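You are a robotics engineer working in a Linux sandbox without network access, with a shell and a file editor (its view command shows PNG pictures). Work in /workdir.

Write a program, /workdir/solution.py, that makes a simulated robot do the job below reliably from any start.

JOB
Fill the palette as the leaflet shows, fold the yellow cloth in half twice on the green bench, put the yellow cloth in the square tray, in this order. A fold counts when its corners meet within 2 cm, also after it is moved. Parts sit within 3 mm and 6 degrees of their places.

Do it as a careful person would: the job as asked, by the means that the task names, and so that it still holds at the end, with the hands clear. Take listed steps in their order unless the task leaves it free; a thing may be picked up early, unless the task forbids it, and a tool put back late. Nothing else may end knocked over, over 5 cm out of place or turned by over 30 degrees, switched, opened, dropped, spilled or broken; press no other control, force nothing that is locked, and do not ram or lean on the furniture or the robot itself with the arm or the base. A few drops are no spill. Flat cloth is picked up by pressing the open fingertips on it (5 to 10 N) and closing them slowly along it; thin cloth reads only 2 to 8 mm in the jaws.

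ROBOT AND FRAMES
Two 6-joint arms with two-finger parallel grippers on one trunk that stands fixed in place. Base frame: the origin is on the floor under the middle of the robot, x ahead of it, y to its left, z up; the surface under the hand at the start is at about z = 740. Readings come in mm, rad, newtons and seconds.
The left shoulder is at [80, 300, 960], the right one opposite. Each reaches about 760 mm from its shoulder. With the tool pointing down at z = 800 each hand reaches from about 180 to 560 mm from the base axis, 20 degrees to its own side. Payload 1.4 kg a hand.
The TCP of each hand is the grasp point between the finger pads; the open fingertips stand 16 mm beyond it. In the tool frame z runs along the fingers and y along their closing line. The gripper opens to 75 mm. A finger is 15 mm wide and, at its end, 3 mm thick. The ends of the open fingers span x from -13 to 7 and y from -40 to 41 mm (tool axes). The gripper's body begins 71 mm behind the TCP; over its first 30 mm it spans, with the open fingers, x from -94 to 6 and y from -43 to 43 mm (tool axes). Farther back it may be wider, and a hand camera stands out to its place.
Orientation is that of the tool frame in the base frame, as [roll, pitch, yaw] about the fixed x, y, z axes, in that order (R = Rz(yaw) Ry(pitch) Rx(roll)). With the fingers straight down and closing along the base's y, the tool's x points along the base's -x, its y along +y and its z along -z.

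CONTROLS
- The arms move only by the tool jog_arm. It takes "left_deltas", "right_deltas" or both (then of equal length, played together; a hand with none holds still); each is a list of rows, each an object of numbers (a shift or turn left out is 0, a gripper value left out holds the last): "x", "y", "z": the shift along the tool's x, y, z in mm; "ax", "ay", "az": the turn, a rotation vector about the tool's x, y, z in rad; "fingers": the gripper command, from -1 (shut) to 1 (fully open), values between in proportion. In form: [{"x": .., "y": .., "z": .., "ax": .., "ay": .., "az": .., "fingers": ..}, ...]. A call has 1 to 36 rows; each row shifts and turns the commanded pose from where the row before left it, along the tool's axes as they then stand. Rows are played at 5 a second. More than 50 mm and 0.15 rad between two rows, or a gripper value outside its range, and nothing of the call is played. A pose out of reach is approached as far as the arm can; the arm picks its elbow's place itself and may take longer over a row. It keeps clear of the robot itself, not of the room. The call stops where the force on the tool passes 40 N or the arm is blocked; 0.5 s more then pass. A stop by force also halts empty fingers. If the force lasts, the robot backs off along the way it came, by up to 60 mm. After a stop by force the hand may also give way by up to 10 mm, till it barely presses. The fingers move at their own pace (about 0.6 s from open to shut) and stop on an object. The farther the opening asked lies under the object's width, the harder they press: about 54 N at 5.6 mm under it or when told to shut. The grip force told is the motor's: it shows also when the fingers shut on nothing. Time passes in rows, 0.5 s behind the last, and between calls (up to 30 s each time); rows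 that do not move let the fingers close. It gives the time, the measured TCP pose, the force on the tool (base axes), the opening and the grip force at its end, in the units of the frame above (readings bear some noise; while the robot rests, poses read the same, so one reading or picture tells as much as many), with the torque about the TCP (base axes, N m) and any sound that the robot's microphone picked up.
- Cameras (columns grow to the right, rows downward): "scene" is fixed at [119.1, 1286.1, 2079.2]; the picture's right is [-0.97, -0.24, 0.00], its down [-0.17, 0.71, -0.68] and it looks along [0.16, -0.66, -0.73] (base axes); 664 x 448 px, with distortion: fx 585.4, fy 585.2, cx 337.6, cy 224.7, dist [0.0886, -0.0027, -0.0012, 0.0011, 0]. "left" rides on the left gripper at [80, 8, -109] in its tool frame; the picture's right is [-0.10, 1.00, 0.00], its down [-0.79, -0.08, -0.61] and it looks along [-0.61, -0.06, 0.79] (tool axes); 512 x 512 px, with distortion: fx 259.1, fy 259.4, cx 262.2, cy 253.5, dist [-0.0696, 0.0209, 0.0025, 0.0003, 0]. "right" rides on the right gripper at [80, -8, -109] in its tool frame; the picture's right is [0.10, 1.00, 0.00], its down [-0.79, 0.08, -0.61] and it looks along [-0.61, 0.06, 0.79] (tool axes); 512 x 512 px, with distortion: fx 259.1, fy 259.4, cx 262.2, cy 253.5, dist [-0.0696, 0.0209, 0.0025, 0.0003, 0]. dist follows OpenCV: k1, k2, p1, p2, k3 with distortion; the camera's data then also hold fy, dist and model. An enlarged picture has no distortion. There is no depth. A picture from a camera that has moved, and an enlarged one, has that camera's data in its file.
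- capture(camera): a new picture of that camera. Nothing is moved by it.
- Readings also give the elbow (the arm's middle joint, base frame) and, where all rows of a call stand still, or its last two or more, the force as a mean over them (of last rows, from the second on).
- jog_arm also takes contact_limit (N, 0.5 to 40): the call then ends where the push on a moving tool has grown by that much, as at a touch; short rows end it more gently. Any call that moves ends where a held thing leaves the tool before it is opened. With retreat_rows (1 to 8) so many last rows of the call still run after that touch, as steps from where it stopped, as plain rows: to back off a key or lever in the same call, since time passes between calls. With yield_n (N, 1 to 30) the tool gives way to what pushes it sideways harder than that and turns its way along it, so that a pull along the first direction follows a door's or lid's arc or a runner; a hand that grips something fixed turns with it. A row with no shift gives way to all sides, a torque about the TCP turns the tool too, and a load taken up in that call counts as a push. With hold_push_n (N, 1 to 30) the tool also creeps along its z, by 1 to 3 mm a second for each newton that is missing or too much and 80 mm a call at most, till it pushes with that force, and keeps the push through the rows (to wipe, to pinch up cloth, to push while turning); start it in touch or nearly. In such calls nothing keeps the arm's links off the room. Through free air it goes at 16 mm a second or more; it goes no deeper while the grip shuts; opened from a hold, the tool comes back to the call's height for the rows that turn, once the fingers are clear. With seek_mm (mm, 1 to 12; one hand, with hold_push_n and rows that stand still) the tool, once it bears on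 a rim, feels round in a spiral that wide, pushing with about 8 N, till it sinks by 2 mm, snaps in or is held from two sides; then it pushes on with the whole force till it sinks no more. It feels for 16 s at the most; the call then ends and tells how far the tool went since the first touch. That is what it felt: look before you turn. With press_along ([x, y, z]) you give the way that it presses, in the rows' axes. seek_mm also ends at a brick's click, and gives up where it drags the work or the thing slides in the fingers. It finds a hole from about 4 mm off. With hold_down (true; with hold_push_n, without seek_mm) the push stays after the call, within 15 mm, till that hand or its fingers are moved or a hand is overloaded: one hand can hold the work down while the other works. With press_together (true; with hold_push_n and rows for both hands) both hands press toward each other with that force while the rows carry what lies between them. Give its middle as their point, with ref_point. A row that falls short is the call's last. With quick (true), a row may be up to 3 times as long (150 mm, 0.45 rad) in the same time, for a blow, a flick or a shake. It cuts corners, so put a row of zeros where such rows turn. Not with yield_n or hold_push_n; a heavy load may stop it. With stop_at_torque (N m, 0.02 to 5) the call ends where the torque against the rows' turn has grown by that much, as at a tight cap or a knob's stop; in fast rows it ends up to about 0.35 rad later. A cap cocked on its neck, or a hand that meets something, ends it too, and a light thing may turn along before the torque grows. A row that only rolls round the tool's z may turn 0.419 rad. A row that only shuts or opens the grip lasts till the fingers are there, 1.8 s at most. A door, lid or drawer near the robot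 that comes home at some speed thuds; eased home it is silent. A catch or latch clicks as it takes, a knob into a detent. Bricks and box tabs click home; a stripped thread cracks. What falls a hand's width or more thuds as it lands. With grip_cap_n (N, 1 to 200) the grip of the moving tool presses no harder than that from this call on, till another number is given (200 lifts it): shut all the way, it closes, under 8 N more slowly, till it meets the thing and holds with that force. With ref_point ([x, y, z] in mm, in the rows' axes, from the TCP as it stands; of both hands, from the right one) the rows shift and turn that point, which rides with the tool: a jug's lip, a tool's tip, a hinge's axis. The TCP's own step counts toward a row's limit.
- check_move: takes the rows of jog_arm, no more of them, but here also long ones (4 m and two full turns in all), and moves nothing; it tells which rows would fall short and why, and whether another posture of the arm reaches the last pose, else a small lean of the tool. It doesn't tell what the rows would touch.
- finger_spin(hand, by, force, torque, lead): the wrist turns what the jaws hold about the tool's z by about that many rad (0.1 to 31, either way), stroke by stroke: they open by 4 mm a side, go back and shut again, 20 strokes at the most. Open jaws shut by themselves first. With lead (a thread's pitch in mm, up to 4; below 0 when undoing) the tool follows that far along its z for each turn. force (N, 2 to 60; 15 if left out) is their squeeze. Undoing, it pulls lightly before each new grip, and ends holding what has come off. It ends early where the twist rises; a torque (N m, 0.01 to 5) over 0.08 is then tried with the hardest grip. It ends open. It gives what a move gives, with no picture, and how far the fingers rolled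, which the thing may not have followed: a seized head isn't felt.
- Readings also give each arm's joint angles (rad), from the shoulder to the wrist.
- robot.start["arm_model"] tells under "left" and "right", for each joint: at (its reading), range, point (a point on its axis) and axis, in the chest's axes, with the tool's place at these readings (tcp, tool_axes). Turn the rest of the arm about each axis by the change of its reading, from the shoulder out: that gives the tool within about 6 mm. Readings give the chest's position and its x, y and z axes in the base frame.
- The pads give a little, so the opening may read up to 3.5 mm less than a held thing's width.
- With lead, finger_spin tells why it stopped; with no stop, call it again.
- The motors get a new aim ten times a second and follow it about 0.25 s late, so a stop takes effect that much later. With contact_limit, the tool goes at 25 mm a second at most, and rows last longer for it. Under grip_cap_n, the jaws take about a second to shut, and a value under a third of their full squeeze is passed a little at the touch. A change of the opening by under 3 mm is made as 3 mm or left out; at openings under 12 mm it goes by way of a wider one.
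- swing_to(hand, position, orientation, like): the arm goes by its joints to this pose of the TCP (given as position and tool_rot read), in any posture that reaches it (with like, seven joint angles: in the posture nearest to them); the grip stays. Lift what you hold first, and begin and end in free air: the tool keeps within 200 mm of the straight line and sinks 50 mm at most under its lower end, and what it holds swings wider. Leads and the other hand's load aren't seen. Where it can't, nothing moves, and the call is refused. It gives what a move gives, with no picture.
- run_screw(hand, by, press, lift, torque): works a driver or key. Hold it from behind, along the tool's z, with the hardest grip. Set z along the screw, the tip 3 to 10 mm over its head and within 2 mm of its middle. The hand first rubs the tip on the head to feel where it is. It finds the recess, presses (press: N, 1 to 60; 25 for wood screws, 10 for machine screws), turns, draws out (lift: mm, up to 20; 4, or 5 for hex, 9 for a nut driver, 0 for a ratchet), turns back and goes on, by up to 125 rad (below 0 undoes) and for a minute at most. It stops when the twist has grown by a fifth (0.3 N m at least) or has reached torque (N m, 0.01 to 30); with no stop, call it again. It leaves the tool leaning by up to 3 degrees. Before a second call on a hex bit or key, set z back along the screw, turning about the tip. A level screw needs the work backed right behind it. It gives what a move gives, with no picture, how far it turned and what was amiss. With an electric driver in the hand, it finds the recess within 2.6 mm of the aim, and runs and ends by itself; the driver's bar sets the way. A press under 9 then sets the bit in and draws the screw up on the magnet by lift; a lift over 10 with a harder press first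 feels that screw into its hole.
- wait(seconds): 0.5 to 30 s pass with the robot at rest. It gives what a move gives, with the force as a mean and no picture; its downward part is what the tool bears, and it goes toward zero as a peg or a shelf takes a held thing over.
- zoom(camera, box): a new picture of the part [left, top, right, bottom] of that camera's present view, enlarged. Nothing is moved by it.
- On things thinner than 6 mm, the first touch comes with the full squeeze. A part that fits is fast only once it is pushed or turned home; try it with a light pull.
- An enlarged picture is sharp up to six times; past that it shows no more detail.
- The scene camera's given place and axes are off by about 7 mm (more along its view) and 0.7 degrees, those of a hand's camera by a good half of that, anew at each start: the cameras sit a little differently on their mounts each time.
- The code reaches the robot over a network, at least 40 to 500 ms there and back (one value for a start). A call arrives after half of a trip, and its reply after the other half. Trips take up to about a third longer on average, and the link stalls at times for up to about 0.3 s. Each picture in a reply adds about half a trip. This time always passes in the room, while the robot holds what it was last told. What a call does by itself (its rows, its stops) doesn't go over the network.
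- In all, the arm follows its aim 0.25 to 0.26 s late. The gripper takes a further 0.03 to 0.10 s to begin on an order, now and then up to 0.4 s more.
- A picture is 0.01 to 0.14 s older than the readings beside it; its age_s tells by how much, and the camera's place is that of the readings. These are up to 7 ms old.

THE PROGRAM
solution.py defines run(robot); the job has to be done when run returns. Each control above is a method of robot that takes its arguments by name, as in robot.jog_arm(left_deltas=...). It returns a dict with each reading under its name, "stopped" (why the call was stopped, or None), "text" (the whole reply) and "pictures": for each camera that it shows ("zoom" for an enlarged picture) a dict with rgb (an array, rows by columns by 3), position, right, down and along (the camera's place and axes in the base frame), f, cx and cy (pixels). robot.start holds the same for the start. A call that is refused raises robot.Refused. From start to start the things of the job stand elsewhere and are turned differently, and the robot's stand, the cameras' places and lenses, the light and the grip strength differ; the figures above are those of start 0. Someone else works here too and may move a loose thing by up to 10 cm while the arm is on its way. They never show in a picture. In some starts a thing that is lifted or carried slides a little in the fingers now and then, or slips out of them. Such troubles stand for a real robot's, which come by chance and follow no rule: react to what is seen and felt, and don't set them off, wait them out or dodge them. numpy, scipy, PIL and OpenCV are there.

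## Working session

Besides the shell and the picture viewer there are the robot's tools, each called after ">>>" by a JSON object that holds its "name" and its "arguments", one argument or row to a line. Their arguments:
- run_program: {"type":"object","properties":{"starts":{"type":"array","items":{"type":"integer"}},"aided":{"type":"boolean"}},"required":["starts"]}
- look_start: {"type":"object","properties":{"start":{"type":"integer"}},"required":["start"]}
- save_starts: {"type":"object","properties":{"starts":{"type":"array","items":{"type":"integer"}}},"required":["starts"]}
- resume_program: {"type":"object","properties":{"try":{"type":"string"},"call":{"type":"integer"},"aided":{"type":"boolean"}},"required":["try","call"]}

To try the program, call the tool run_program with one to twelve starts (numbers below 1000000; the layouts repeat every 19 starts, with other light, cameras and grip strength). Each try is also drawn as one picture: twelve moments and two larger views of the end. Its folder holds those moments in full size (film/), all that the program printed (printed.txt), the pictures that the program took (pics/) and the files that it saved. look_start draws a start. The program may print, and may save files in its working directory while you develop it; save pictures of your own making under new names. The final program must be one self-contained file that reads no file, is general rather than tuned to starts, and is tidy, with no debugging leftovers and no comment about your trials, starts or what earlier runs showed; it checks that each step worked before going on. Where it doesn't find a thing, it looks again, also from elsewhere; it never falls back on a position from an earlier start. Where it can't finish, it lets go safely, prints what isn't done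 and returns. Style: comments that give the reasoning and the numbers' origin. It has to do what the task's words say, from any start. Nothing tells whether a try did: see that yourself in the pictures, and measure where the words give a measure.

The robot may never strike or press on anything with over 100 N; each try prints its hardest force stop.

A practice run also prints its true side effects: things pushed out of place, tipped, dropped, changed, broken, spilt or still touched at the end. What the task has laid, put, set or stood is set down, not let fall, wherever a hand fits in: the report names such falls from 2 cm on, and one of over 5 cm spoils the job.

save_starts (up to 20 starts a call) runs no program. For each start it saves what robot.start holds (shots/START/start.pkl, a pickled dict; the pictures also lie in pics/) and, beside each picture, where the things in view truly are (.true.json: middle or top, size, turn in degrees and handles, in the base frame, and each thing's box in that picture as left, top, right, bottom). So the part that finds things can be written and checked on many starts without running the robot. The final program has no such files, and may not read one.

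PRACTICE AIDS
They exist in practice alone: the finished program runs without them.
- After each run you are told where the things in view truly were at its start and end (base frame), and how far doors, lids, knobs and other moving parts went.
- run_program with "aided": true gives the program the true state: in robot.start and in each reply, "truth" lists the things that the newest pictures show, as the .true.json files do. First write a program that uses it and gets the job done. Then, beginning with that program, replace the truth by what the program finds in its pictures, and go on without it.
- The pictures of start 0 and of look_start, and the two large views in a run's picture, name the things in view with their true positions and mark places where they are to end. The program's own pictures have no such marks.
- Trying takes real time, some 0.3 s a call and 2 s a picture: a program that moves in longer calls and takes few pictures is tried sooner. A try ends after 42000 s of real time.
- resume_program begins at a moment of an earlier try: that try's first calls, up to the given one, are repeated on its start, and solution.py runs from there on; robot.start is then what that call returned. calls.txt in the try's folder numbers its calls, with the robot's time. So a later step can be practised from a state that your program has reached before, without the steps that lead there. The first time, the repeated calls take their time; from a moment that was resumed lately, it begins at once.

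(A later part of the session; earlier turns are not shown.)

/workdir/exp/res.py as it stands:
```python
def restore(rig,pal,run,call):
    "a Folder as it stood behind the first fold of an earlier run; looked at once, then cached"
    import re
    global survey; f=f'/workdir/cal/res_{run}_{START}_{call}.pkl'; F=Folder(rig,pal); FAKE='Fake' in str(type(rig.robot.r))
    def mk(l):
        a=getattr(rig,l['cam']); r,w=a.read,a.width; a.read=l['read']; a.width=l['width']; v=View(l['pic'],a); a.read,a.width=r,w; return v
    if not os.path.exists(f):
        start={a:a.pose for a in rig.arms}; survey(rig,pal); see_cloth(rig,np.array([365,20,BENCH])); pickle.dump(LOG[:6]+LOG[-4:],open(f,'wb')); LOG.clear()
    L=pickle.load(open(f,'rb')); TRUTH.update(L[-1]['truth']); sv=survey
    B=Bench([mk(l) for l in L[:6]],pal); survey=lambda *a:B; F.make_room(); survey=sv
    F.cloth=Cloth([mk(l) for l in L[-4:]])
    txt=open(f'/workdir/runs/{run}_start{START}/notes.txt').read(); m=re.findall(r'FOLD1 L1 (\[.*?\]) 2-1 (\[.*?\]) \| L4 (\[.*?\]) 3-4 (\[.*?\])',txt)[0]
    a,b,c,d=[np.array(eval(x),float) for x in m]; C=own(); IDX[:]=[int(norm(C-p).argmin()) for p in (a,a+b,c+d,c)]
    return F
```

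```bash
cd /workdir; cat exp/common.py exp/e22.py exp/e26.py mk.sh dry.sh
```

```text
def dev_clear(F):
    "carries pans that lie in the cloth's place onto the palette"
    rig=F.rig; a=rig.left; k=0
    for n,t in list(TRUTH.items()):
        if 'paint' not in n or t['centre'][1]>F.place[1]+SIDE/2+32 or F.bench.grid.sample(F.bench.to_cloth,np.array([t['centre']]))[0]<1 or t['centre'][1]>F.palette[1,3]-112 and t['centre'][1]>F.place[1]+SIDE/2+20: continue
        p=np.array(t['centre'],float); T=stance(F.bench,a,at_height(p,max(744,t['foot_top_z'][1]-12)),t['yaw']*DEG)
        if T is None: continue
        rig.move(a,above(a,BENCH+70),above(a,BENCH+70,T),shifted(T,UP*25),opening=42); rig.play({a:[T]},step=15); rig.fingers([a],0)
        rig.play({a:[above(a,BENCH+70),leaning(a,apply(F.palette,[-60+45*(k%3),25-50*(k//3),0])*[1,1,0]+UP*(BENCH+70),0),leaning(a,apply(F.palette,[-60+45*(k%3),25-50*(k//3),0])*[1,1,0]+UP*(BENCH+24),0)]}); rig.fingers([a],45); k+=1
    rig.move(a,above(a)); note('cleared',k)
def stack(): 
    C=own(); return at_height(C.mean(0),BENCH)
def views(F,arm,p):
    rig=F.rig
    for yaw,lean in ((0.3,0.0),(-1.3,0.35)):
        T=camera_on(arm,hand_down(yaw,lean),p,190,(0,-0.35)); T=above(arm,BENCH+60,T)
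        if F.bench.allows(arm,T,BENCH+40,0.04): rig.move(arm,T,opening=JAW); rig.look(arm,p,150)
IDX=[]
_report=report
def report(tag):
    C=own()
    if tag=='  back':
        o=np.argsort(C[:,2]); h,t=sorted(o[:2],key=lambda i:-C[i,1]),sorted(o[2:],key=lambda i:-C[i,1]); IDX[:]=[h[0],t[0],t[1],h[1]]
    if not IDX or TAG[0].startswith('round'): return _report(tag)
    C=C[IDX]; t=TRUTH['yellow cloth']; D=sorted(norm(C[i]-C[j]) for i in range(4) for j in range(i)); I=lambda v:np.round(v).astype(int).tolist()
    if D[-1]>200: note(tag,'L1',I(C[0]),'2-1',I(C[1]-C[0]),'| L4',I(C[3]),'3-4',I(C[2]-C[3]),'d',I([norm(C[1]-C[0]),norm(C[2]-C[3])]),'top',t['top_z'],'log',len(LOG))
    else: note(tag,'L1',I(C[0]),'2',I(C[1]-C[0]),'3',I(C[2]-C[0]),'4',I(C[3]-C[0]),'max',I(D[-1]),'top',t['top_z'],'log',len(LOG))
    return D
def spread_and_fold(F,mid):
    rig=F.rig
    for rnd in range(3):
        TAG[0]='round%d'%rnd
        try:
            see(F,mid); near=F.near_edge(); note('NEAR',near is not None)
            for k,(holds,way) in enumerate([(near,-1)]*bool(near)+F.pairs()[:8]):
                grips=F.grips_for(holds)
                if grips: break
            note('PAIR',k,way,[(bool(h.end.flat),round(float(h.end.merit),1),int(norm(own()-h.end.point).argmin()),round(norm(own()-h.end.point).min())) for h in holds.values()])
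            F.take(grips,holds); mid=F.place
            clean=way<0 and all(h.end.flat and a.width<ONE_LAYER for a,h in holds.items())
            half=F.hang(F.hem if clean else F.place[0]-100*way)
            if clean and half>120:
                TAG[0]='fold1'
                if F.fold_once(half): return rnd
                return
            F.lay_out(half,way)
        except Disturbed as e:
            note('TROUBLE',e,[(f.name,f.lineno) for f in traceback.extract_tb(e.__traceback__)][1:]); F.put_down(); mid=F.cloth.middle
def DEV_HELD(arm): return apply(inverse(arm.pose),own()[IDX][2:]).round().astype(int).tolist()
def DEV_SCENE(rig,p): scene_at(rig,p+[75,-50,0],280)
ORDER=[0,2,6,9,19,26,25,28,38,44,47,7]; N=ORDER.index(START) if START in ORDER else int(os.environ.get('N',0))
DEV_H=[10,15][N%2]; DEV_FLAP=30; DEV_PAT=100; DEV_NEARER=[0,-5,4][N%3]
DEV_ORDER=1; DEV_ALONG=[32,46][N//2%2]; DEV_BITE=40; DEV_H2=26; DEV_SHORT=3; DEV_W2=30
DEV_SLANT=[0,-0.45,0,-0.75][N%4]; DEV_STEP=[2,3.2][N//4%2]
def DEV_BOTH(arm):
    if arm.name=='right': return True
    C=own()[IDX]; ok=C[3,2]>BENCH+7 and C[2,2]>BENCH+7; report('  raised %s w %.1f'%(ok,arm.width)); RIG[0].look(arm,tips_of(arm.pose),160); TRIES[0]+=1
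    return ok or TRIES[0]>=3 or 'Fake' in str(type(RIG[0].robot.r))
RIG=[None]; TRIES=[0]
def DEV_PINCH2(rig,arm,T,opening,force,way,step):
    RIG[0]=rig
    if arm.name=='right': return pinch(rig,arm,T,opening,force,way,step)
    step=DEV_STEP; T=pitched(T,-way,tilt_for(step,opening)); T0_=T
    rig.move(arm,shifted(T,UP*16),step=20,opening=opening); rig.settle({arm:shifted(T,UP*16)},1.5,3); rig.play({arm:[shifted(T,UP*2)]},step=6)
    down,axis=np.array([-UP,np.cross(way,UP)])@T[:3,:3]
    def press(widths,turns): return rig.send({arm:[row(np.zeros(3),axis*t,w) for w,t in zip(widths,turns)]},hold_push_n=force,press_along=down.tolist(),ref_point=TIPS.tolist())
    tilt=lambda:np.arcsin(arm.pose[2,1]*np.sign(arm.pose[:3,1]@way))
    def rep(tag):
        report('    %s slid %s tilt %.1f w %.1f F %s'%(tag,tips_of(arm.pose)-tips_of(T0_),tilt()/DEG,arm.width,arm.force)); rig.moved=False; rig.look(arm,tips_of(arm.pose),130)
    press([opening]*8,[0]*8); rep('pressed'); w=opening
    for to in (25,13,0):
        widths=[w,*np.linspace(w,to,int((w-to)/4)+1),to]
        press(widths,np.diff([tilt()]+[tilt_for(step,v) for v in widths])); w=to; rep('shut')
    arm.opening,arm.aim=0,arm.read
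def press_at(F,p,opening,close,way,force=6):
    rig=F.rig; a=rig.left; T=eased(a,on_tips(at_height(p,BENCH+4),hand_down(heading(way)-np.pi/2)))
    rig.move(a,above(a,BENCH+60),above(a,BENCH+60,T),above(a,BENCH+30,T),opening=opening); rig.settle({a:above(a,BENCH+30,T)},1.5,2)
    rig.play({a:[shifted(T,UP*3)]},step=8); down=(-UP@T[:3,:3]).tolist()
    rig.send({a:[row([0,0,0],[0,0,0],opening)]*6},hold_push_n=force,press_along=down); report('  pressed'); rig.moved=False; rig.look(a,p,130)
    if close:
        W=np.linspace(opening,opening-close,int(close/4)+1)
        rig.send({a:[row([0,0,0],[0,0,0],w) for w in [*W,W[-1]]]},hold_push_n=force,press_along=down); a.opening=W[-1]; report('  closed %.0f slid %s'%(close,tips_of(a.pose)-tips_of(T))); rig.moved=False; rig.look(a,p,130)
    a.aim=a.read; rig.move(a,above(a,BENCH+45,a.pose),step=15)
def main(rig,pal):
    LIMIT[:]=[rig.robot.time+520,3,time.time()-T0+3300]; F=Folder(rig,pal); L,R=rig.arms
    TAG[0]='room'; F.make_room(); mid=F.bench.grid.points(BENCH)[F.bench.cloth].mean(0); dev_clear(F)
    rnd=spread_and_fold(F,mid)
    if rnd is None: print('not flat'); return
    TAG[0]='check1'
    for a in rig.arms: rig.look(a,at_height(tips_of(a.pose),BENCH),200)
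    c=see(F,at_height([F.hem+80,F.place[1]],BENCH)); D=report('FOLD1'); print('rounds',rnd,'H',DEV_H,DEV_NEARER,'fold1',np.round(D[:2]),'call',rig.robot.calls,round(time.time()-T0))
    if D[1]>60: return
    f=c.frame(); way=unit(f[2]+f[3]-f[0]-f[1]); far=np.cross(way,UP)
    TAG[0]='fold2'; low=F.fold_again(); TAG[0]='stack'; rig.move(R,above(R),parked(R)); views(F,L,low)
    D=report('FOLD2'); print('fold2',DEV_ALONG,DEV_SLANT,DEV_STEP,TRIES,np.round(D),'call',rig.robot.calls,round(time.time()-T0))
    if D[-1]>70: return
    TAG[0]='fix'; C=own()[IDX]
    if C[:,2].max()>BENCH+13:
        press_at(F,C[3]-way*22+far*22,14,0,way); print('pat',np.round(report('PAT'))); C=own()[IDX]
    short=(C[:3]@way).max()-C[3]@way
    if short>8:
        press_at(F,C[3]+way*(min(short/2,6)-22)+far*28,42,min(1.5*short,30),way); print('terrace',round(short),np.round(report('TERRACE')))
    views(F,L,low)
    TAG[0]='square'; c=see(F,low+[75,-75,0]); note('  square',c.lies_as(SIDE/2,SIDE/2))
    TAG[0]='tray'; F.put_in_tray()
    rig.move(R,above(R)); hover(rig,F.bench,R,F.tray[:3,3],330); rig.look(R,F.tray[:3,3],300); print('tray',np.round(report('TRAY')),'call',rig.robot.calls)
DEV_FROM=24; DEV_BITE=34; DEV_LIFT=(52,12,6); DEV_IN=12; DEV_FLAP2=21; DEV_H2=16; DEV_SWEEP=(20,4)
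def main(rig,pal):
    LIMIT[:]=[520,3,time.time()-T0+1500]; F=restore(rig,pal,'036',{25:158,9:174,0:173,38:180,47:164}[START]); L,R=rig.arms; t0=time.time()
    TAG[0]='fold2'; rig.wait(); low=F.fold_again()
    TAG[0]='stack'; print('fold2',np.round(report('FOLD2')),round(time.time()-t0))
    rig.move(R,above(R),parked(R)); views(F,L,low); DEV_SCENE(rig,low); report('LATER')
#!/bin/sh
# dev build: sources + dev helpers + experiment
cd /workdir; cat src/[1-8]*.py exp/dev.py exp/cl.py "$@" > solution.py; python3 exp/names.py solution.py
#!/bin/sh
# dry run of a resumed experiment, then the real build
cd /workdir; ./mk.sh exp/common.py exp/res.py $1 >/dev/null; python3 exp/t6.py ${2:-25} | sed 's/np.float64//g' | cut -c1-150
```

```bash
cd /workdir; sed -n 222,256p src/70_fold.py; cat src/60_clothsee.py
```

```text
    # ---- spreading

    def swing(self, half, hem, way, *stations):
        """Swings the hanging cloth down away from the robot (way 1) or toward it, so that it trails out flat behind x = hem."""
        self.carry(half, (hem - way * 30, 310), step=35)
        self.rig.wait(0.5)
        # A hem that touches down steeply or slowly may roll under.
        self.carry(half, *[(hem + way * along, up) for along, up in ((60, 275), *stations)], step=45, quick=True)

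    def lay_out(self, half, way):
        """Lays all of the hanging cloth down, and lets go; a far hem is kept within easy reach."""
        hem = self.place[0] - SIDE / 2 if way > 0 else min(self.place[0] + SIDE / 2, 565)
        self.swing(half, hem, way, (190, 150), (250, 65))
        self.carry(half, (hem + way * 280, 30), step=30)
        report('  laid')
        self.used = [tips_of(arm.pose) for arm in self.rig.arms]
        self.let_go(self.rig.arms)

    # ---- the first fold

    def near_edge(self):
        """The holds for the first fold, if the cloth lies open with two neighbouring corners toward the robot; else None."""
        frame = self.cloth.frame()
        left, right = (self.cloth.corner_near(point, 45) for point in (frame[3], frame[0]))
        if self.cloth.area < 0.72 * SIDE ** 2 or not (left and right):
            return None
        line = right.point - left.point
        if max(left.doubt, right.doubt) > 3 or not -20 < norm(line) - SIDE < 20:
            return None
        return {arm: Hold(End(corner.point, level(heading(line) + turn), 1, True, corner.height), -arm.side * np.pi / 4)
                for arm, corner, turn in zip(self.rig.arms, (left, right), (np.pi / 4, 3 * np.pi / 4))}

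    def sight_hem(self, guesses, reach):
        """Where the hem's corners would lie if they were flat, from their two edges; None if one isn't there."""
        corners, inward = {}, unit(np.subtract(*guesses.values()))


# ------------------------------------------------------------------ seeing the cloth

SIDE = 308.0           # of the square cloth, measured on pictures of it spread out
CLOTH_TOP = BENCH + 1.5


class Tip:
    """A point of the cloth's outline in one picture, as it would lie if it were flat on the bench."""

    def __init__(self, view, one, other):
        """`one` and `other` are the outline's points on its two sides, from the tip outward."""
        lines = []
        for side in (one[3:], other[3:]):
            middle = side.mean(0)
            along = np.linalg.svd(side - middle)[2][0]
            lines.append((middle, along * np.sign(along @ (side[-1] - side[0]))))
        (a, self.first), (b, self.second) = lines
        meet = a + self.first * np.linalg.lstsq(np.column_stack([self.first, -self.second]), b - a, rcond=None)[0][0]
        self.blunt = norm(meet - one[0])
        self.bent = max(np.std(np.cross(side - middle, along)[:, 2]) for side, (middle, along) in zip((one[3:], other[3:]), lines))
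        self.point = meet if self.blunt < 3 else one[0]
        self.inward = unit(self.first + self.second)
        self.angle = np.arccos(np.clip(self.first @ self.second, -1, 1))
        self.view = view
        # A real corner that lies flat is square, straight to 0.25 mm and sharp to 1.5 mm; the end of a fold is rounder.
        self.doubt = (abs(self.angle - np.pi / 2) / (35 * DEG) + max(0, self.bent - 0.25) / 0.5 + max(0, self.blunt - 1.5) / 1.5)


def tips_in(view, reach=22):
    """The pointed parts of the cloth's outline, each judged by `reach` mm on both sides."""
    yellow = cv2.morphologyEx(materials(view)[2].astype(np.uint8), cv2.MORPH_OPEN, np.ones((2, 2), np.uint8))
    clear = cv2.erode(view.clear_of_hand().astype(np.uint8), np.ones((5, 5), np.uint8), borderValue=0)
    tips = []
    for contour in cv2.findContours(yellow, cv2.RETR_EXTERNAL, cv2.CHAIN_APPROX_NONE)[0]:
        if cv2.contourArea(contour) < 1000:
            continue
        pixels = ndimage.gaussian_filter1d(contour[:, 0].astype(float), 1.0, axis=0, mode="wrap")
        points = view.on_plane(pixels, CLOTH_TOP)
        run = np.r_[0, np.cumsum(norm(np.diff(points, axis=0)))]
        steps = np.arange(0, run[-1], 1.0)
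        free = np.interp(steps, run, sample(clear, pixels)) > 0.99
        points = np.column_stack([np.interp(steps, run, column) for column in points.T])
        sense = np.sign(np.cross(points, np.roll(points, -1, axis=0))[:, 2].sum())
        turn = 0
        for span in (reach // 3, reach):
            back, ahead = points - np.roll(points, span, axis=0), np.roll(points, -span, axis=0) - points
            turn = turn + sense * np.arctan2(np.cross(back, ahead)[:, 2], (back * ahead).sum(1)) / 2
        peaks = (turn == ndimage.maximum_filter1d(turn, reach, mode="wrap")) & (turn > 45 * DEG)
        for index in np.flatnonzero(peaks & ndimage.minimum_filter1d(free, reach + 1, mode="wrap")):
            sides = [(index + way * np.arange(reach)) % len(points) for way in (-1, 1)]
            tips.append(Tip(view, *(points[side[free[side]]] for side in sides)))
    return tips


def crossing(sightings):
    """Where the rays (view, point on the bench) meet, and by how much they miss that place."""
    across = [np.eye(3) - np.outer(ray, ray) for ray in (unit(point - view.pose[:3, 3]) for view, point in sightings)]
    points = [point for _, point in sightings]
    lowest = 0.003 * np.outer(UP, UP)  # a lone ray ends on the bench
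    meet = np.linalg.solve(sum(across) + lowest, sum(A @ point for A, point in zip(across, points)) + lowest @ points[0])
    return meet, max(norm(A @ (meet - point)) for A, point in zip(across, points))


class Corner:
    """Where the rays to some tips meet, and how doubtful it is that a real corner lies flat there."""

    def __init__(self, tips):
        self.point, self.miss = crossing([(tip.view, tip.point) for tip in tips])
        self.height = self.point[2] - CLOTH_TOP
        self.inward = unit(sum(tip.inward for tip in tips))
        lone = len({tip.view.arm for tip in tips}) == 1
        self.doubt = np.median([tip.doubt for tip in tips]) + max(0, self.height - 6) / 15 + 0.7 * lone
        self.point[2] = BENCH


class End:
    """A place to take the cloth by: a `flat` corner, or else something pointed. Its merit tells how likely a corner is in it."""

    def __init__(self, point, inward, merit, flat=False, height=0.0):
        self.point, self.inward, self.merit, self.flat, self.height = point, inward, merit, flat, max(height, 0)


class Cloth:
    """The cloth as pictures from several places show it."""

    grid = Grid((100, -600), (800, 600), 2.0)

    def __init__(self, views):
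        grid = self.grid
        yellow, other = np.zeros((2,) + grid.shape)
        for view in views:
            mask = ndimage.binary_fill_holes(materials(view)[2])
            yellow += view.from_above(mask, grid, CLOTH_TOP)
            other += view.from_above(view.clear_of_hand(4) & ~mask, grid, CLOTH_TOP)
        self.mask = ndimage.binary_fill_holes(largest_part(ndimage.binary_opening(yellow > other + 0.4, iterations=2)))
        self.points = grid.points(BENCH)[self.mask]
        self.area = len(self.points) * grid.cell ** 2
        if self.area < 4000:
            raise Disturbed("the cloth is nowhere to be seen")
        self.middle = self.points.mean(0)
        self.whole = (yellow + other)[ndimage.binary_dilation(self.mask, iterations=2)].min() > 0.3
        to_cloth = depth_inside(~self.mask, grid.cell)
        tips = sorted((tip for view in views for tip in tips_in(view) if grid.sample(to_cloth, tip.point[None])[0] < 25), key=lambda tip: tip.doubt)
        self.corners = []
        while tips:
            same = [tips.pop(0)]
            for tip in sorted(tips, key=lambda tip: norm(tip.point - same[0].point)):
                joined = Corner(same + [tip])
                if all(tip.view is not each.view for each in same) and tip.inward @ same[0].inward > 0.6 and joined.miss < 5 and -12 < joined.height < 50:
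                    same.append(tip)
                    tips.remove(tip)
            if all(norm(Corner(same).point - corner.point) > 12 for corner in self.corners):
                self.corners.append(Corner(same))

    def frame(self):
        """The corners of the smallest rectangle round the cloth: near right, far right, far left, near left."""
        box = np.array([at_height(xy, BENCH) for xy in cv2.boxPoints(cv2.minAreaRect(self.points[:, :2].astype(np.float32)))])
        return np.array(sorted(box, key=lambda corner: heading(corner - box.mean(0))))

    def lies_as(self, length, width):
        """Whether the outline fills a rectangle of about that size; the round of a fold adds some millimetres."""
        frame = self.frame()
        sides = np.sort(norm(frame[:2] - frame[1:3]))
        return np.abs(sides - [width + 5, length + 5]).max() < 25 and self.area > 0.8 * sides.prod()

    def corner_near(self, point, within):
        return min((corner for corner in self.corners if norm(corner.point - point) < within), key=lambda corner: corner.doubt, default=None)

    def ends(self):
        """Flat corners, the narrow lobes that the corners of a heap roll up into, and what else is pointed."""
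        grid, places, ends = self.grid, self.grid.points(BENCH), []
        # A disc of 30 mm radius that is moved about in the outline gets within 13 mm of a square corner.
        core = depth_inside(self.mask, grid.cell) > 30
        beyond = (depth_inside(~core, grid.cell) - 30) * self.mask
        labels, count = ndimage.label(beyond > 4)
        for cell in ndimage.maximum_position(beyond, labels, range(1, count + 1)):
            if beyond[cell] > 15 and core.any():
                point = places[cell]
                last = places[(labels == labels[cell]) & (beyond > beyond[cell] - 15)].mean(0)
                inward = unit(min(places[core], key=lambda place: norm(place - last)) - last)
                ends.append(End(last + inward * ((point - last) @ inward), inward, min(beyond[cell], 45) / 30))
        for corner in self.corners:
            wedge = corner.point + 55 * np.array([level(heading(corner.inward) + turn) for turn in (-0.5, 0, 0.5)])
            flat = corner.doubt < 2 and grid.sample(self.mask, wedge).min() > 0.5
            merit = np.interp(corner.doubt, [0.6, 2, 6], [1.5, 0.6, 0.2]) if flat else np.interp(corner.doubt, [2, 6], [0.5, 0.2])
            rivals = [end for end in ends if norm(end.point - corner.point) < 35]
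            if all(end.merit < merit for end in rivals):
                ends = [end for end in ends if end not in rivals] + [End(corner.point, corner.inward, merit, flat, corner.height)]
        return ends


def see_cloth(rig, middle):
    """Both hands look down on the cloth, on its near part and on its far part."""
    draw_back(rig)
    for _ in range(3):
        views = []
        for x in np.clip(middle[0] + np.array([-105, 10]), [255, 300], [400, 470]):
            places = {arm: np.array([x, np.clip(middle[1], -130, 130) + arm.side * 150, 1000]) for arm in rig.arms}
            rig.move_both({arm: [leaning(arm, place, 0.0)] for arm, place in places.items()}, opening=JAW)
            views += [rig.look(arm, middle, 470) for arm in rig.arms]
        cloth = Cloth(views)
        if cloth.whole and norm(cloth.middle - middle) < 110:
            break
        middle = cloth.middle
    return cloth


def yellow_near(view, point, reach):
    """The places level with a point, and within a reach of it, at which a picture shows the nearest piece of cloth."""
    grid, z = Grid(point - reach, point + reach, 0.6), max(point[2], CLOTH_TOP)
    places = grid.points(z)
    distance = norm(places - point)
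    yellow = ndimage.binary_opening(view.from_above(materials(view)[2], grid, z) > 0.5, iterations=2) & (distance < reach)
    labels, _ = ndimage.label(yellow)
    return places[yellow & (labels == labels.flat[np.where(yellow, distance, np.inf).argmin()])]


def outermost(view, point, outward, reach, band=np.inf):
    """The cloth's last point along a direction, near a point and within a band about the line through it; or None."""
    places = yellow_near(view, point, reach)
    places = places[abs((places - point) @ np.cross(UP, outward)) < band]
    if len(places) < 50:
        return None
    along = places @ outward
    last = places[along > along.max() - 0.7].mean(0)
    return last if norm(last - point) < reach - 4 else None
```

```bash
cd /workdir; cat src/10_base.py src/35_bench.py | cut -c1-200 | head -460
```

```text
import cv2
import numpy as np
from scipy import ndimage
from scipy.optimize import least_squares
from scipy.spatial.transform import Rotation

# Lengths are in mm and angles in rad. A pose is a 4 x 4 matrix in the base frame.
DEG = np.pi / 180
UP = np.array([0.0, 0.0, 1.0])
BENCH = 740.0  # height of the bench top; the calibration takes it as its datum


class GiveUp(Exception):
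    """A step can't be done."""


class Disturbed(Exception):
    """A move didn't run as planned; the step has to look again and start over."""


# ------------------------------------------------------------------ geometry

def rot_x(a):
    c, s = np.cos(a), np.sin(a)
    return np.array([[1, 0, 0], [0, c, -s], [0, s, c]])


def rot_y(a):
    c, s = np.cos(a), np.sin(a)
    return np.array([[c, 0, s], [0, 1, 0], [-s, 0, c]])


def rot_z(a):
    c, s = np.cos(a), np.sin(a)
    return np.array([[c, -s, 0], [s, c, 0], [0, 0, 1]])


def rot(vector):
    return cv2.Rodrigues(np.array(vector, float))[0]


def rot_vector(R):
    return Rotation.from_matrix(R).as_rotvec()


def pose(p=(0, 0, 0), R=np.eye(3)):
    T = np.eye(4)
    T[:3, :3], T[:3, 3] = R, p
    return T


def inverse(T):
    return pose(-T[:3, :3].T @ T[:3, 3], T[:3, :3].T)


def apply(T, points):
    return np.asarray(points, float) @ T[:3, :3].T + T[:3, 3]


def shifted(T, by):
    return pose(T[:3, 3] + by, T[:3, :3])


def norm(v):
    return np.linalg.norm(v, axis=-1)


def unit(v):
    v = np.asarray(v, float)
    return v / np.maximum(norm(v), 1e-9)[..., None]


def heading(v):
    return np.arctan2(v[1], v[0])


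def level(angle):
    """The level unit vector with that heading."""
    return np.array([np.cos(angle), np.sin(angle), 0.0])


def wrap(angle):
    return (angle + np.pi) % (2 * np.pi) - np.pi


def at_height(xy, z):
    return np.array([xy[0], xy[1], z], float)


def hand_down(yaw, lean=0.0, toward=None):
    """Fingers down with the camera looking along `yaw`, then leant so that they point `toward` a heading."""
    toward = yaw if toward is None else toward
    return rot_z(toward) @ rot_y(-lean) @ rot_z(yaw - toward) @ rot_y(np.pi)


# ------------------------------------------------------------------ the arms

# Link lengths of robot.start["arm_model"], brought to zero angles. Joints: base yaw, three
# parallel pitches, wrist yaw, roll. The left arm is the mirror image of the right one.
UPPER_ARM, FOREARM, WRIST, SHOULDER_OUT = 264.0, np.array([-60.0, 0, 245.0]), 74.0, 20.0
WRIST_TO_TCP = np.array([44.0, 0, 166.3])
# The joints' ranges. The arm is straight at an elbow angle of 0.24 rad; near that it jitters and may flip.
JOINT_LOW = np.array([-2.5, -1.53, 0.45, -1.53, -1.53, -2.05])
JOINT_HIGH = np.array([2.5, 2.05, 3.05, 1.53, 1.53, 2.05])
ROW_MM, ROW_RAD, CALL_ROWS = 45.0, 0.135, 36  # just inside the limits of jog_arm
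ROW_JOINT = 0.16  # what a joint follows in one row without falling behind
JAW = 75.0
# What the calibration expects of an arm (see Arm.set_errors), and the spread about it.
USUAL_ERRORS = np.r_[np.zeros(6), np.array([0.3, 0.1, 0.9]) * DEG, np.zeros(9)]
ERROR_SPREAD = np.r_[np.array([0.7, 0.6, 0.6, 2.0, 2.0, 3.0, 0.3, 0.3, 0.3]) * DEG,
                     np.full(3, 4.0), np.full(3, 0.4 * DEG), np.full(3, 4.0)]


def hand_points(opening):
    """Outermost points of a hand (tool axes): four of the fingertips, then finger roots, camera and wrist motors."""
    tip, root = opening / 2 + 2.5, max(43, opening / 2 + 30)
    return np.array([[x, side * y, z] for x, y, z in
                     [(6, tip, 16), (-4, tip, 16), (10, root, -68), (-94, root, -68), (98, 22, -95), (98, 22, -130),
                      (-95, 45, -170), (5, 45, -170), (-95, 45, -280), (5, 45, -280)] for side in (-1, 1)], float)


class Arm:
    """Kinematics of one arm, and the map between the poses that are read and the true ones."""

    def __init__(self, name, start):
        self.name = name
        self.side = 1 if name == "left" else -1
        self.base = np.array([60.0, 300.0 * self.side, 960.0])
        self.update(start)
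        self.aim = self.read                # the commanded pose, in the terms of the readings
        self.opening = self.width           # the commanded opening
        self.given_mount = inverse(self.read) @ camera_pose(start["pictures"][name])
        self.white_balance = np.ones(3, np.float32)
        self.set_errors(USUAL_ERRORS)
        self.lens = View(start["pictures"][name], self)

    def update(self, reply):
        turn = Rotation.from_euler("xyz", reply[self.name + "_tool_rot"]).as_matrix()
        self.read = pose(reply[self.name + "_position"], turn)
        self.width = reply[self.name + "_gripper_width"]
        self.force = np.array(reply[self.name + "_ft_force"])

    def set_errors(self, errors):
        """Six joint zero errors, three sags, the camera's shift and turn, and the TCP's error amid its work space."""
        self.errors = errors
        middle = self.joints(pose(self.base + [330, 0, -160], hand_down(0)))
        self.offset = errors[15:18] + (self.forward(middle) - self.forward(middle + self.bend(middle)))[:3, 3]
        self.mount = pose(self.given_mount[:3, 3] + errors[9:12], rot(errors[12:15]) @ self.given_mount[:3, :3])

    def bend(self, q):
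        """How far the links stand from their motors: a zero error, and a sag that grows with the lever."""
        upper, fore, hand = np.sin(q[1]), np.sin(q[1] + q[2] - 0.24), np.sin(q[1] + q[2] + q[3])
        levers = [0, upper + 0.6 * fore + 0.2 * hand - 0.8, fore + 0.3 * hand - 0.9, hand, 0, 0]
        return self.errors[:6] + np.r_[0, self.errors[6:9], 0, 0] * levers

    def forward(self, q):
        pitch = np.cumsum(q[1:4])
        wrist = (rot_y(pitch[0]) @ UP * UPPER_ARM + rot_y(pitch[1]) @ FOREARM
                 + rot_y(pitch[2]) @ UP * WRIST + [SHOULDER_OUT, 0, 0])
        R = rot_z(q[0]) @ rot_y(pitch[2]) @ rot_x(q[4]) @ rot_z(q[5])
        return pose(self.base + rot_z(q[0]) @ wrist + R @ WRIST_TO_TCP, R)

    def joints(self, T):
        """The elbow-up joint angles of a pose; too far away, they are those of the straight arm."""
        wrist = T[:3, 3] - T[:3, :3] @ WRIST_TO_TCP - self.base
        yaw = heading(wrist)
        M = rot_z(-yaw) @ T[:3, :3]
        pitch = np.arctan2(M[0, 2], M[2, 2]) % (2 * np.pi)
        out = norm(wrist[:2]) - SHOULDER_OUT - WRIST * np.sin(pitch)
        up = wrist[2] - WRIST * np.cos(pitch)
        fore = norm(FOREARM)
        bow = np.arccos(np.clip((out ** 2 + up ** 2 - UPPER_ARM ** 2 - fore ** 2) / (2 * UPPER_ARM * fore), -1, 1))
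        shoulder = np.arctan2(out, up) - np.arctan2(fore * np.sin(bow), UPPER_ARM + fore * np.cos(bow))
        elbow = bow + np.arctan2(-FOREARM[0], FOREARM[2])
        return np.array([yaw, shoulder, elbow, pitch - shoulder - elbow,
                         -np.arcsin(np.clip(M[1, 2], -1, 1)), np.arctan2(M[1, 0], M[1, 1])])

    def true_of(self, read):
        q = self.joints(read)
        return shifted(self.forward(q + self.bend(q)), self.offset)

    def motors_for(self, T):
        q = self.joints(shifted(T, -self.offset))
        return q - self.bend(q - self.bend(q))

    def read_of(self, T):
        return self.forward(self.motors_for(T))

    def slack(self, T):
        """How far (rad) the nearest joint is from its end at a true pose; below 0 it is out of reach."""
        q = self.joints(shifted(T, -self.offset))
        both = np.array([q, q - self.bend(q)])  # the links have their stops, the motors their ranges
        # Near the straight arm, the elbow turns about three times as fast as the other joints.
        return min((both - JOINT_LOW).min(), (JOINT_HIGH - both).min(), (q[2] - JOINT_LOW[2]) / 3)

    def within_reach(self, T):
        """A waypoint in free air, or the nearest that the joints allow."""
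        if self.slack(T) > 0.02:
            return T
        q = np.clip(self.joints(shifted(T, -self.offset)), JOINT_LOW + 0.12, JOINT_HIGH - 0.12)
        return shifted(self.forward(q), self.offset)

    @property
    def pose(self):
        return self.true_of(self.read)

    @property
    def goal(self):
        """The true pose that the present command stands for."""
        return self.true_of(self.aim)

    def between(self, start, q_end, share):
        """A straight line for the TCP, with the turn of a move by joints, which never winds the wrist up."""
        q_start = self.joints(start)
        by_joints = self.forward(q_start + share * (q_end - q_start))
        straight = pose((1 - share) * start[:3, 3] + share * self.forward(q_end)[:3, 3], by_joints[:3, :3])
        for part in np.linspace(1, 0, 11):
            T = shifted(by_joints, part * (straight[:3, 3] - by_joints[:3, 3]))
            q = self.joints(T)
            if np.all(q > JOINT_LOW) and np.all(q < JOINT_HIGH):
                break
        return T


class Rig:
    """The robot: moves in true poses, and pictures with true camera poses."""

    def __init__(self, robot):
        self.robot = robot
        self.left, self.right = Arm("left", robot.start), Arm("right", robot.start)
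        self.arms = (self.left, self.right)
        self.moved = False

    def other(self, arm):
        return self.right if arm is self.left else self.left

    def take(self, reply):
        for arm in self.arms:
            arm.update(reply)
        return reply

    def wait(self, seconds=0.5):
        self.take(self.robot.wait(seconds=seconds))

    def rest(self):
        """Waits till the hands stand still. Once they were seen to swing, one calm reading may be chance."""
        needed = int(self.moved)
        for _ in range(12):
            if needed == 0:
                break
            before = [arm.read for arm in self.arms]
            self.wait()
            gone = max(norm(arm.read[:3, 3] - T[:3, 3]) for arm, T in zip(self.arms, before))
            needed = needed - 1 if gone < 0.5 else 1 + (gone > 1.5)
        self.moved = False

    def send(self, rows, **options):
        """Plays rows ({arm: list}); gives why they were stopped, or None."""
        self.moved = True
        for first in range(0, len(next(iter(rows.values()))), CALL_ROWS):
            deltas = {arm.name + "_deltas": part[first:first + CALL_ROWS] for arm, part in rows.items()}
            reply = self.take(self.robot.jog_arm(**deltas, **options))
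            if reply["stopped"] or "out of reach" in reply["text"]:
                return reply["stopped"] or "the hand fell short"
        return None

    def play(self, paths, step=ROW_MM, opening=None, loaded=False, **options):
        """Moves the arms together through true poses ({arm: [poses]}), `step` mm a row at most.

        `loaded` tells that the hands are meant to end held back by something.
        """
        aims = {arm: [arm.aim] for arm in paths}
        for ends in zip(*paths.values()):
            if any(arm.slack(T) < 0 for arm, T in zip(paths, ends)):
                raise Disturbed("a pose is out of reach")
            goals = [arm.motors_for(T) for arm, T in zip(paths, ends)]
            count = 1
            while True:
                legs = [[aims[arm][-1]] + [arm.between(aims[arm][-1], q, (i + 1) / count) for i in range(count)]
                        for arm, q in zip(paths, goals)]
                steps = [inverse(a) @ b for leg in legs for a, b in zip(leg, leg[1:])]
                turns = [np.abs(np.diff([arm.joints(T) for T in leg], axis=0)).max() for arm, leg in zip(paths, legs)]
                excess = max(max(norm(d[:3, 3]) / step, norm(rot_vector(d[:3, :3])) / ROW_RAD) for d in steps)
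                excess = max(excess, min(max(turns) / ROW_JOINT, 30 / count)) / (3 if options.get("quick") else 1)
                if excess <= 1:
                    break
                count = int(np.ceil(count * excess))
            for arm, leg in zip(paths, legs):
                aims[arm] += leg[1:]
        rows = {}
        for arm, chain in aims.items():
            if opening is not None:
                arm.opening = opening
            steps = [inverse(a) @ b for a, b in zip(chain, chain[1:])]
            rows[arm] = [row(d[:3, 3], rot_vector(d[:3, :3]), arm.opening) for d in steps]
        stopped = self.send(rows, **options)
        for arm, chain in aims.items():
            # The robot doesn't tell its command, and shifts it at stops and after pressing. In free
            # air the tool rests within 5 mm of it, so the readings draw the belief back.
            miss = inverse(chain[-1]) @ arm.read
            share = 1.0 if stopped else 0.0 if loaded else 1.0 if norm(miss[:3, 3]) > 7 else 0.4
            arm.aim = chain[-1] @ pose(share * miss[:3, 3], rot(share * rot_vector(miss[:3, :3])))
        return stopped

    def move_both(self, paths, **options):
        stopped = self.play(paths, **options)
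        if stopped:
            raise Disturbed(stopped)

    def move(self, arm, *path, **options):
        self.move_both({arm: list(path)}, **options)

    def settle(self, goals, within=1.5, tries=4):
        """Takes out what the joints' friction leaves between the hands and their poses ({arm: pose})."""
        for _ in range(tries):
            off = {arm: [T] for arm, T in goals.items() if norm(T[:3, 3] - arm.pose[:3, 3]) > within}
            if not off:
                return
            for arm in off:
                arm.aim = arm.read
            self.move_both(off)

    def fingers(self, arms, opening, rows=1, **options):
        """Brings the jaws to an opening, evenly over so many rows."""
        steps = {arm: [{"fingers": finger_command(w)} for w in np.linspace(arm.opening, opening, rows + 1)[1:]] for arm in arms}
        for arm in arms:
            arm.opening = opening
        return self.send(steps, **options)

    def look(self, arm, point=None, span=None):
        """A picture of a hand's camera; with a point, enlarged so that it is `span` mm wide there."""
        self.rest()  # a picture is older than the pose that comes with it
        if point is None:
            picture = self.robot.capture(camera=arm.name)["pictures"][arm.name]
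        else:
            local = apply(inverse(arm.pose @ arm.mount), point)
            half = np.clip(span / 2 * arm.lens.focal[0] / norm(local), 43, 255)
            middle = np.clip(arm.lens.pixels(local), half, 512 - half)
            box = [int(v) for v in (*(middle - half), *(middle + half))]
            picture = self.robot.zoom(camera=arm.name, box=box)["pictures"]["zoom"]
        arm.read = camera_pose(picture) @ inverse(arm.given_mount)
        return View(picture, arm)


def finger_command(opening):
    return float(np.clip(2 * opening / JAW - 1, -1, 1))


def row(shift, turn, opening):
    return dict(zip(("x", "y", "z", "ax", "ay", "az", "fingers"), map(float, [*shift, *turn, finger_command(opening)])))


def camera_pose(picture):
    axes = np.column_stack([picture["right"], picture["down"], picture["along"]])
    return pose(picture["position"], Rotation.from_matrix(axes).as_matrix())


# ------------------------------------------------------------------ the bench

# Under white light the bench has a hue of 85 to 110 degrees and a saturation near 0.18; board
# and tray have 30 to 35 and 0.4 to 0.55, the cloth 37 to 50 (60 in a glare) and 0.6 or more.
TIPS = np.array([1.0, 0.0, 16.0])  # the middle of the fingertips' ends, in tool axes


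def hue_and_saturation(colour):
    hsv = cv2.cvtColor(np.asarray(colour, np.float32).reshape(-1, 1, 3), cv2.COLOR_RGB2HSV).reshape(np.shape(colour))
    return hsv[..., 0], hsv[..., 1]


def materials(view):
    """Masks of the bench's green, of wood and of the cloth's yellow."""
    hue, saturation = hue_and_saturation(blur(view.colour, 0.7))
    clear = view.clear_of_hand()
    green = (hue > 62) & (hue < 135) & (saturation > 0.085) & (saturation < 0.32)
    yellow = (hue < 64) & (saturation > np.interp(hue, [33, 38, 50], [1.0, 0.55, 0.38]))
    wood = (hue > 27) & (hue < 42) & (saturation > 0.25) & (saturation < 0.66) & ~yellow
    return green & clear, wood & clear, yellow & clear


def depth_inside(mask, cell):
    """How far (mm) each cell of a mask lies from its edge."""
    return cv2.distanceTransform(mask.astype(np.uint8), cv2.DIST_L2, cv2.DIST_MASK_PRECISE) * cell


def largest_part(mask):
    labels, count = ndimage.label(mask)
    return labels == np.bincount(labels.ravel(), minlength=2)[1:].argmax() + 1


def on_tips(point, R):
    """The TCP pose that puts the fingertips at a point."""
    return pose(point - R @ TIPS, R)


def tips_of(T):
    return apply(T, TIPS)


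class Bench:
    """Maps of the bench, from pictures that both hands take from high above it."""

    grid = Grid((100, -600), (860, 760), 3.0)

    def __init__(self, views, palette):
        self.views, grid = views, self.grid
        votes = np.zeros((5,) + grid.shape)
        for view in views:
            green, wood, yellow = materials(view)
            # At half a pan's height, a cell is free air if bench or board shows behind it.
            for index, (mask, height) in enumerate([(green, 0), (wood, 9), (yellow, 5), (green | wood, 14), (view.clear_of_hand(), 14)]):
                votes[index] += view.from_above(mask, grid, BENCH + height)
        green, self.wood, yellow, free = votes[:4] > 0.5 * np.maximum(votes[4], 1)
        self.bare = ndimage.binary_opening(votes[0] > 0.5, iterations=2)
        self.cloth = largest_part(ndimage.binary_opening(yellow, iterations=2))
        self.to_cloth = depth_inside(~self.cloth, grid.cell)
        points = grid.points(PALETTE_TOP)
        local = apply(inverse(palette), points)
        self.palette = within(local[..., 0], local[..., 1], np.add(PALETTE_HALF, 4))
        x, y = points[..., 0], points[..., 1]
        self.near = np.percentile(np.where(green, x, np.inf).min(1)[green.any(1)], 30)
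        self.right_end = np.percentile(np.where(green, y, np.inf).min(0)[green.any(0)], 30)
        # All else that stands there is either large, as the leaflet and the shelves are, or may be a pan.
        standing = ~free & ~self.palette & (self.to_cloth > 6)
        solid = depth_inside(depth_inside(~standing, grid.cell) < 7, grid.cell) > 40
        self.large = depth_inside(~solid, grid.cell) < 36
        self.small = standing & ~self.large & (x > self.near)
        self.far = ndimage.minimum_filter1d(np.where(self.large & (x > 450), x, x.max()).min(1), 11)

    def has_room(self, points):
        """Whether points are clear of what stands at the back; the leaflet leans back by 0.73 mm a mm."""
        far = np.interp(points[:, 1], self.grid.low[1] + np.arange(len(self.far)) * self.grid.cell, self.far)
        return np.all(points[:, 0] < far + 0.6 * (points[:, 2] - BENCH))

    def allows(self, arm, T, floor=BENCH + 30, margin=0.05, opening=JAW):
        """Whether the arm reaches T, with the hand's body above `floor` and all of the hand in free room."""
        body = apply(T, hand_points(opening)[4:])
        return body[:, 2].min() > floor and hand_is_clear(arm, T, BENCH - 25, margin, opening) and self.has_room(body)


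def survey(rig, palette):
    """Looks over the whole bench with both hands, near to far, and parks them."""
    views = []
    rig.move_both({arm: [above(arm)] for arm in rig.arms}, opening=JAW)
    for x, z, lean in ((250, 1020, 0.0), (380, 1000, 0.15), (460, 1020, 0.42)):
        rig.move_both({arm: [pose([x, y, z], hand_down(0, lean))] for arm, y in zip(rig.arms, (330, -180))})
        views += [rig.look(arm) for arm in rig.arms]
    rig.move(rig.right, parked(rig.right))
    return Bench(views, palette)


def above(arm, height=BENCH + 130, T=None):
    """A pose, or the present one, raised till the fingertips are at a height; far out it also draws back."""
    low = arm.goal if T is None else T
    T = shifted(low, UP * max(0, height - tips_of(low)[2]))
    while arm.slack(T) < 0.02 and norm(T[:2, 3] - arm.base[:2]) > 300:
        T = shifted(T, -5 * level(heading(T[:3, 3] - arm.base)))
    return T if arm.slack(T) >= 0 else arm.within_reach(low)


def draw_back(rig):
```

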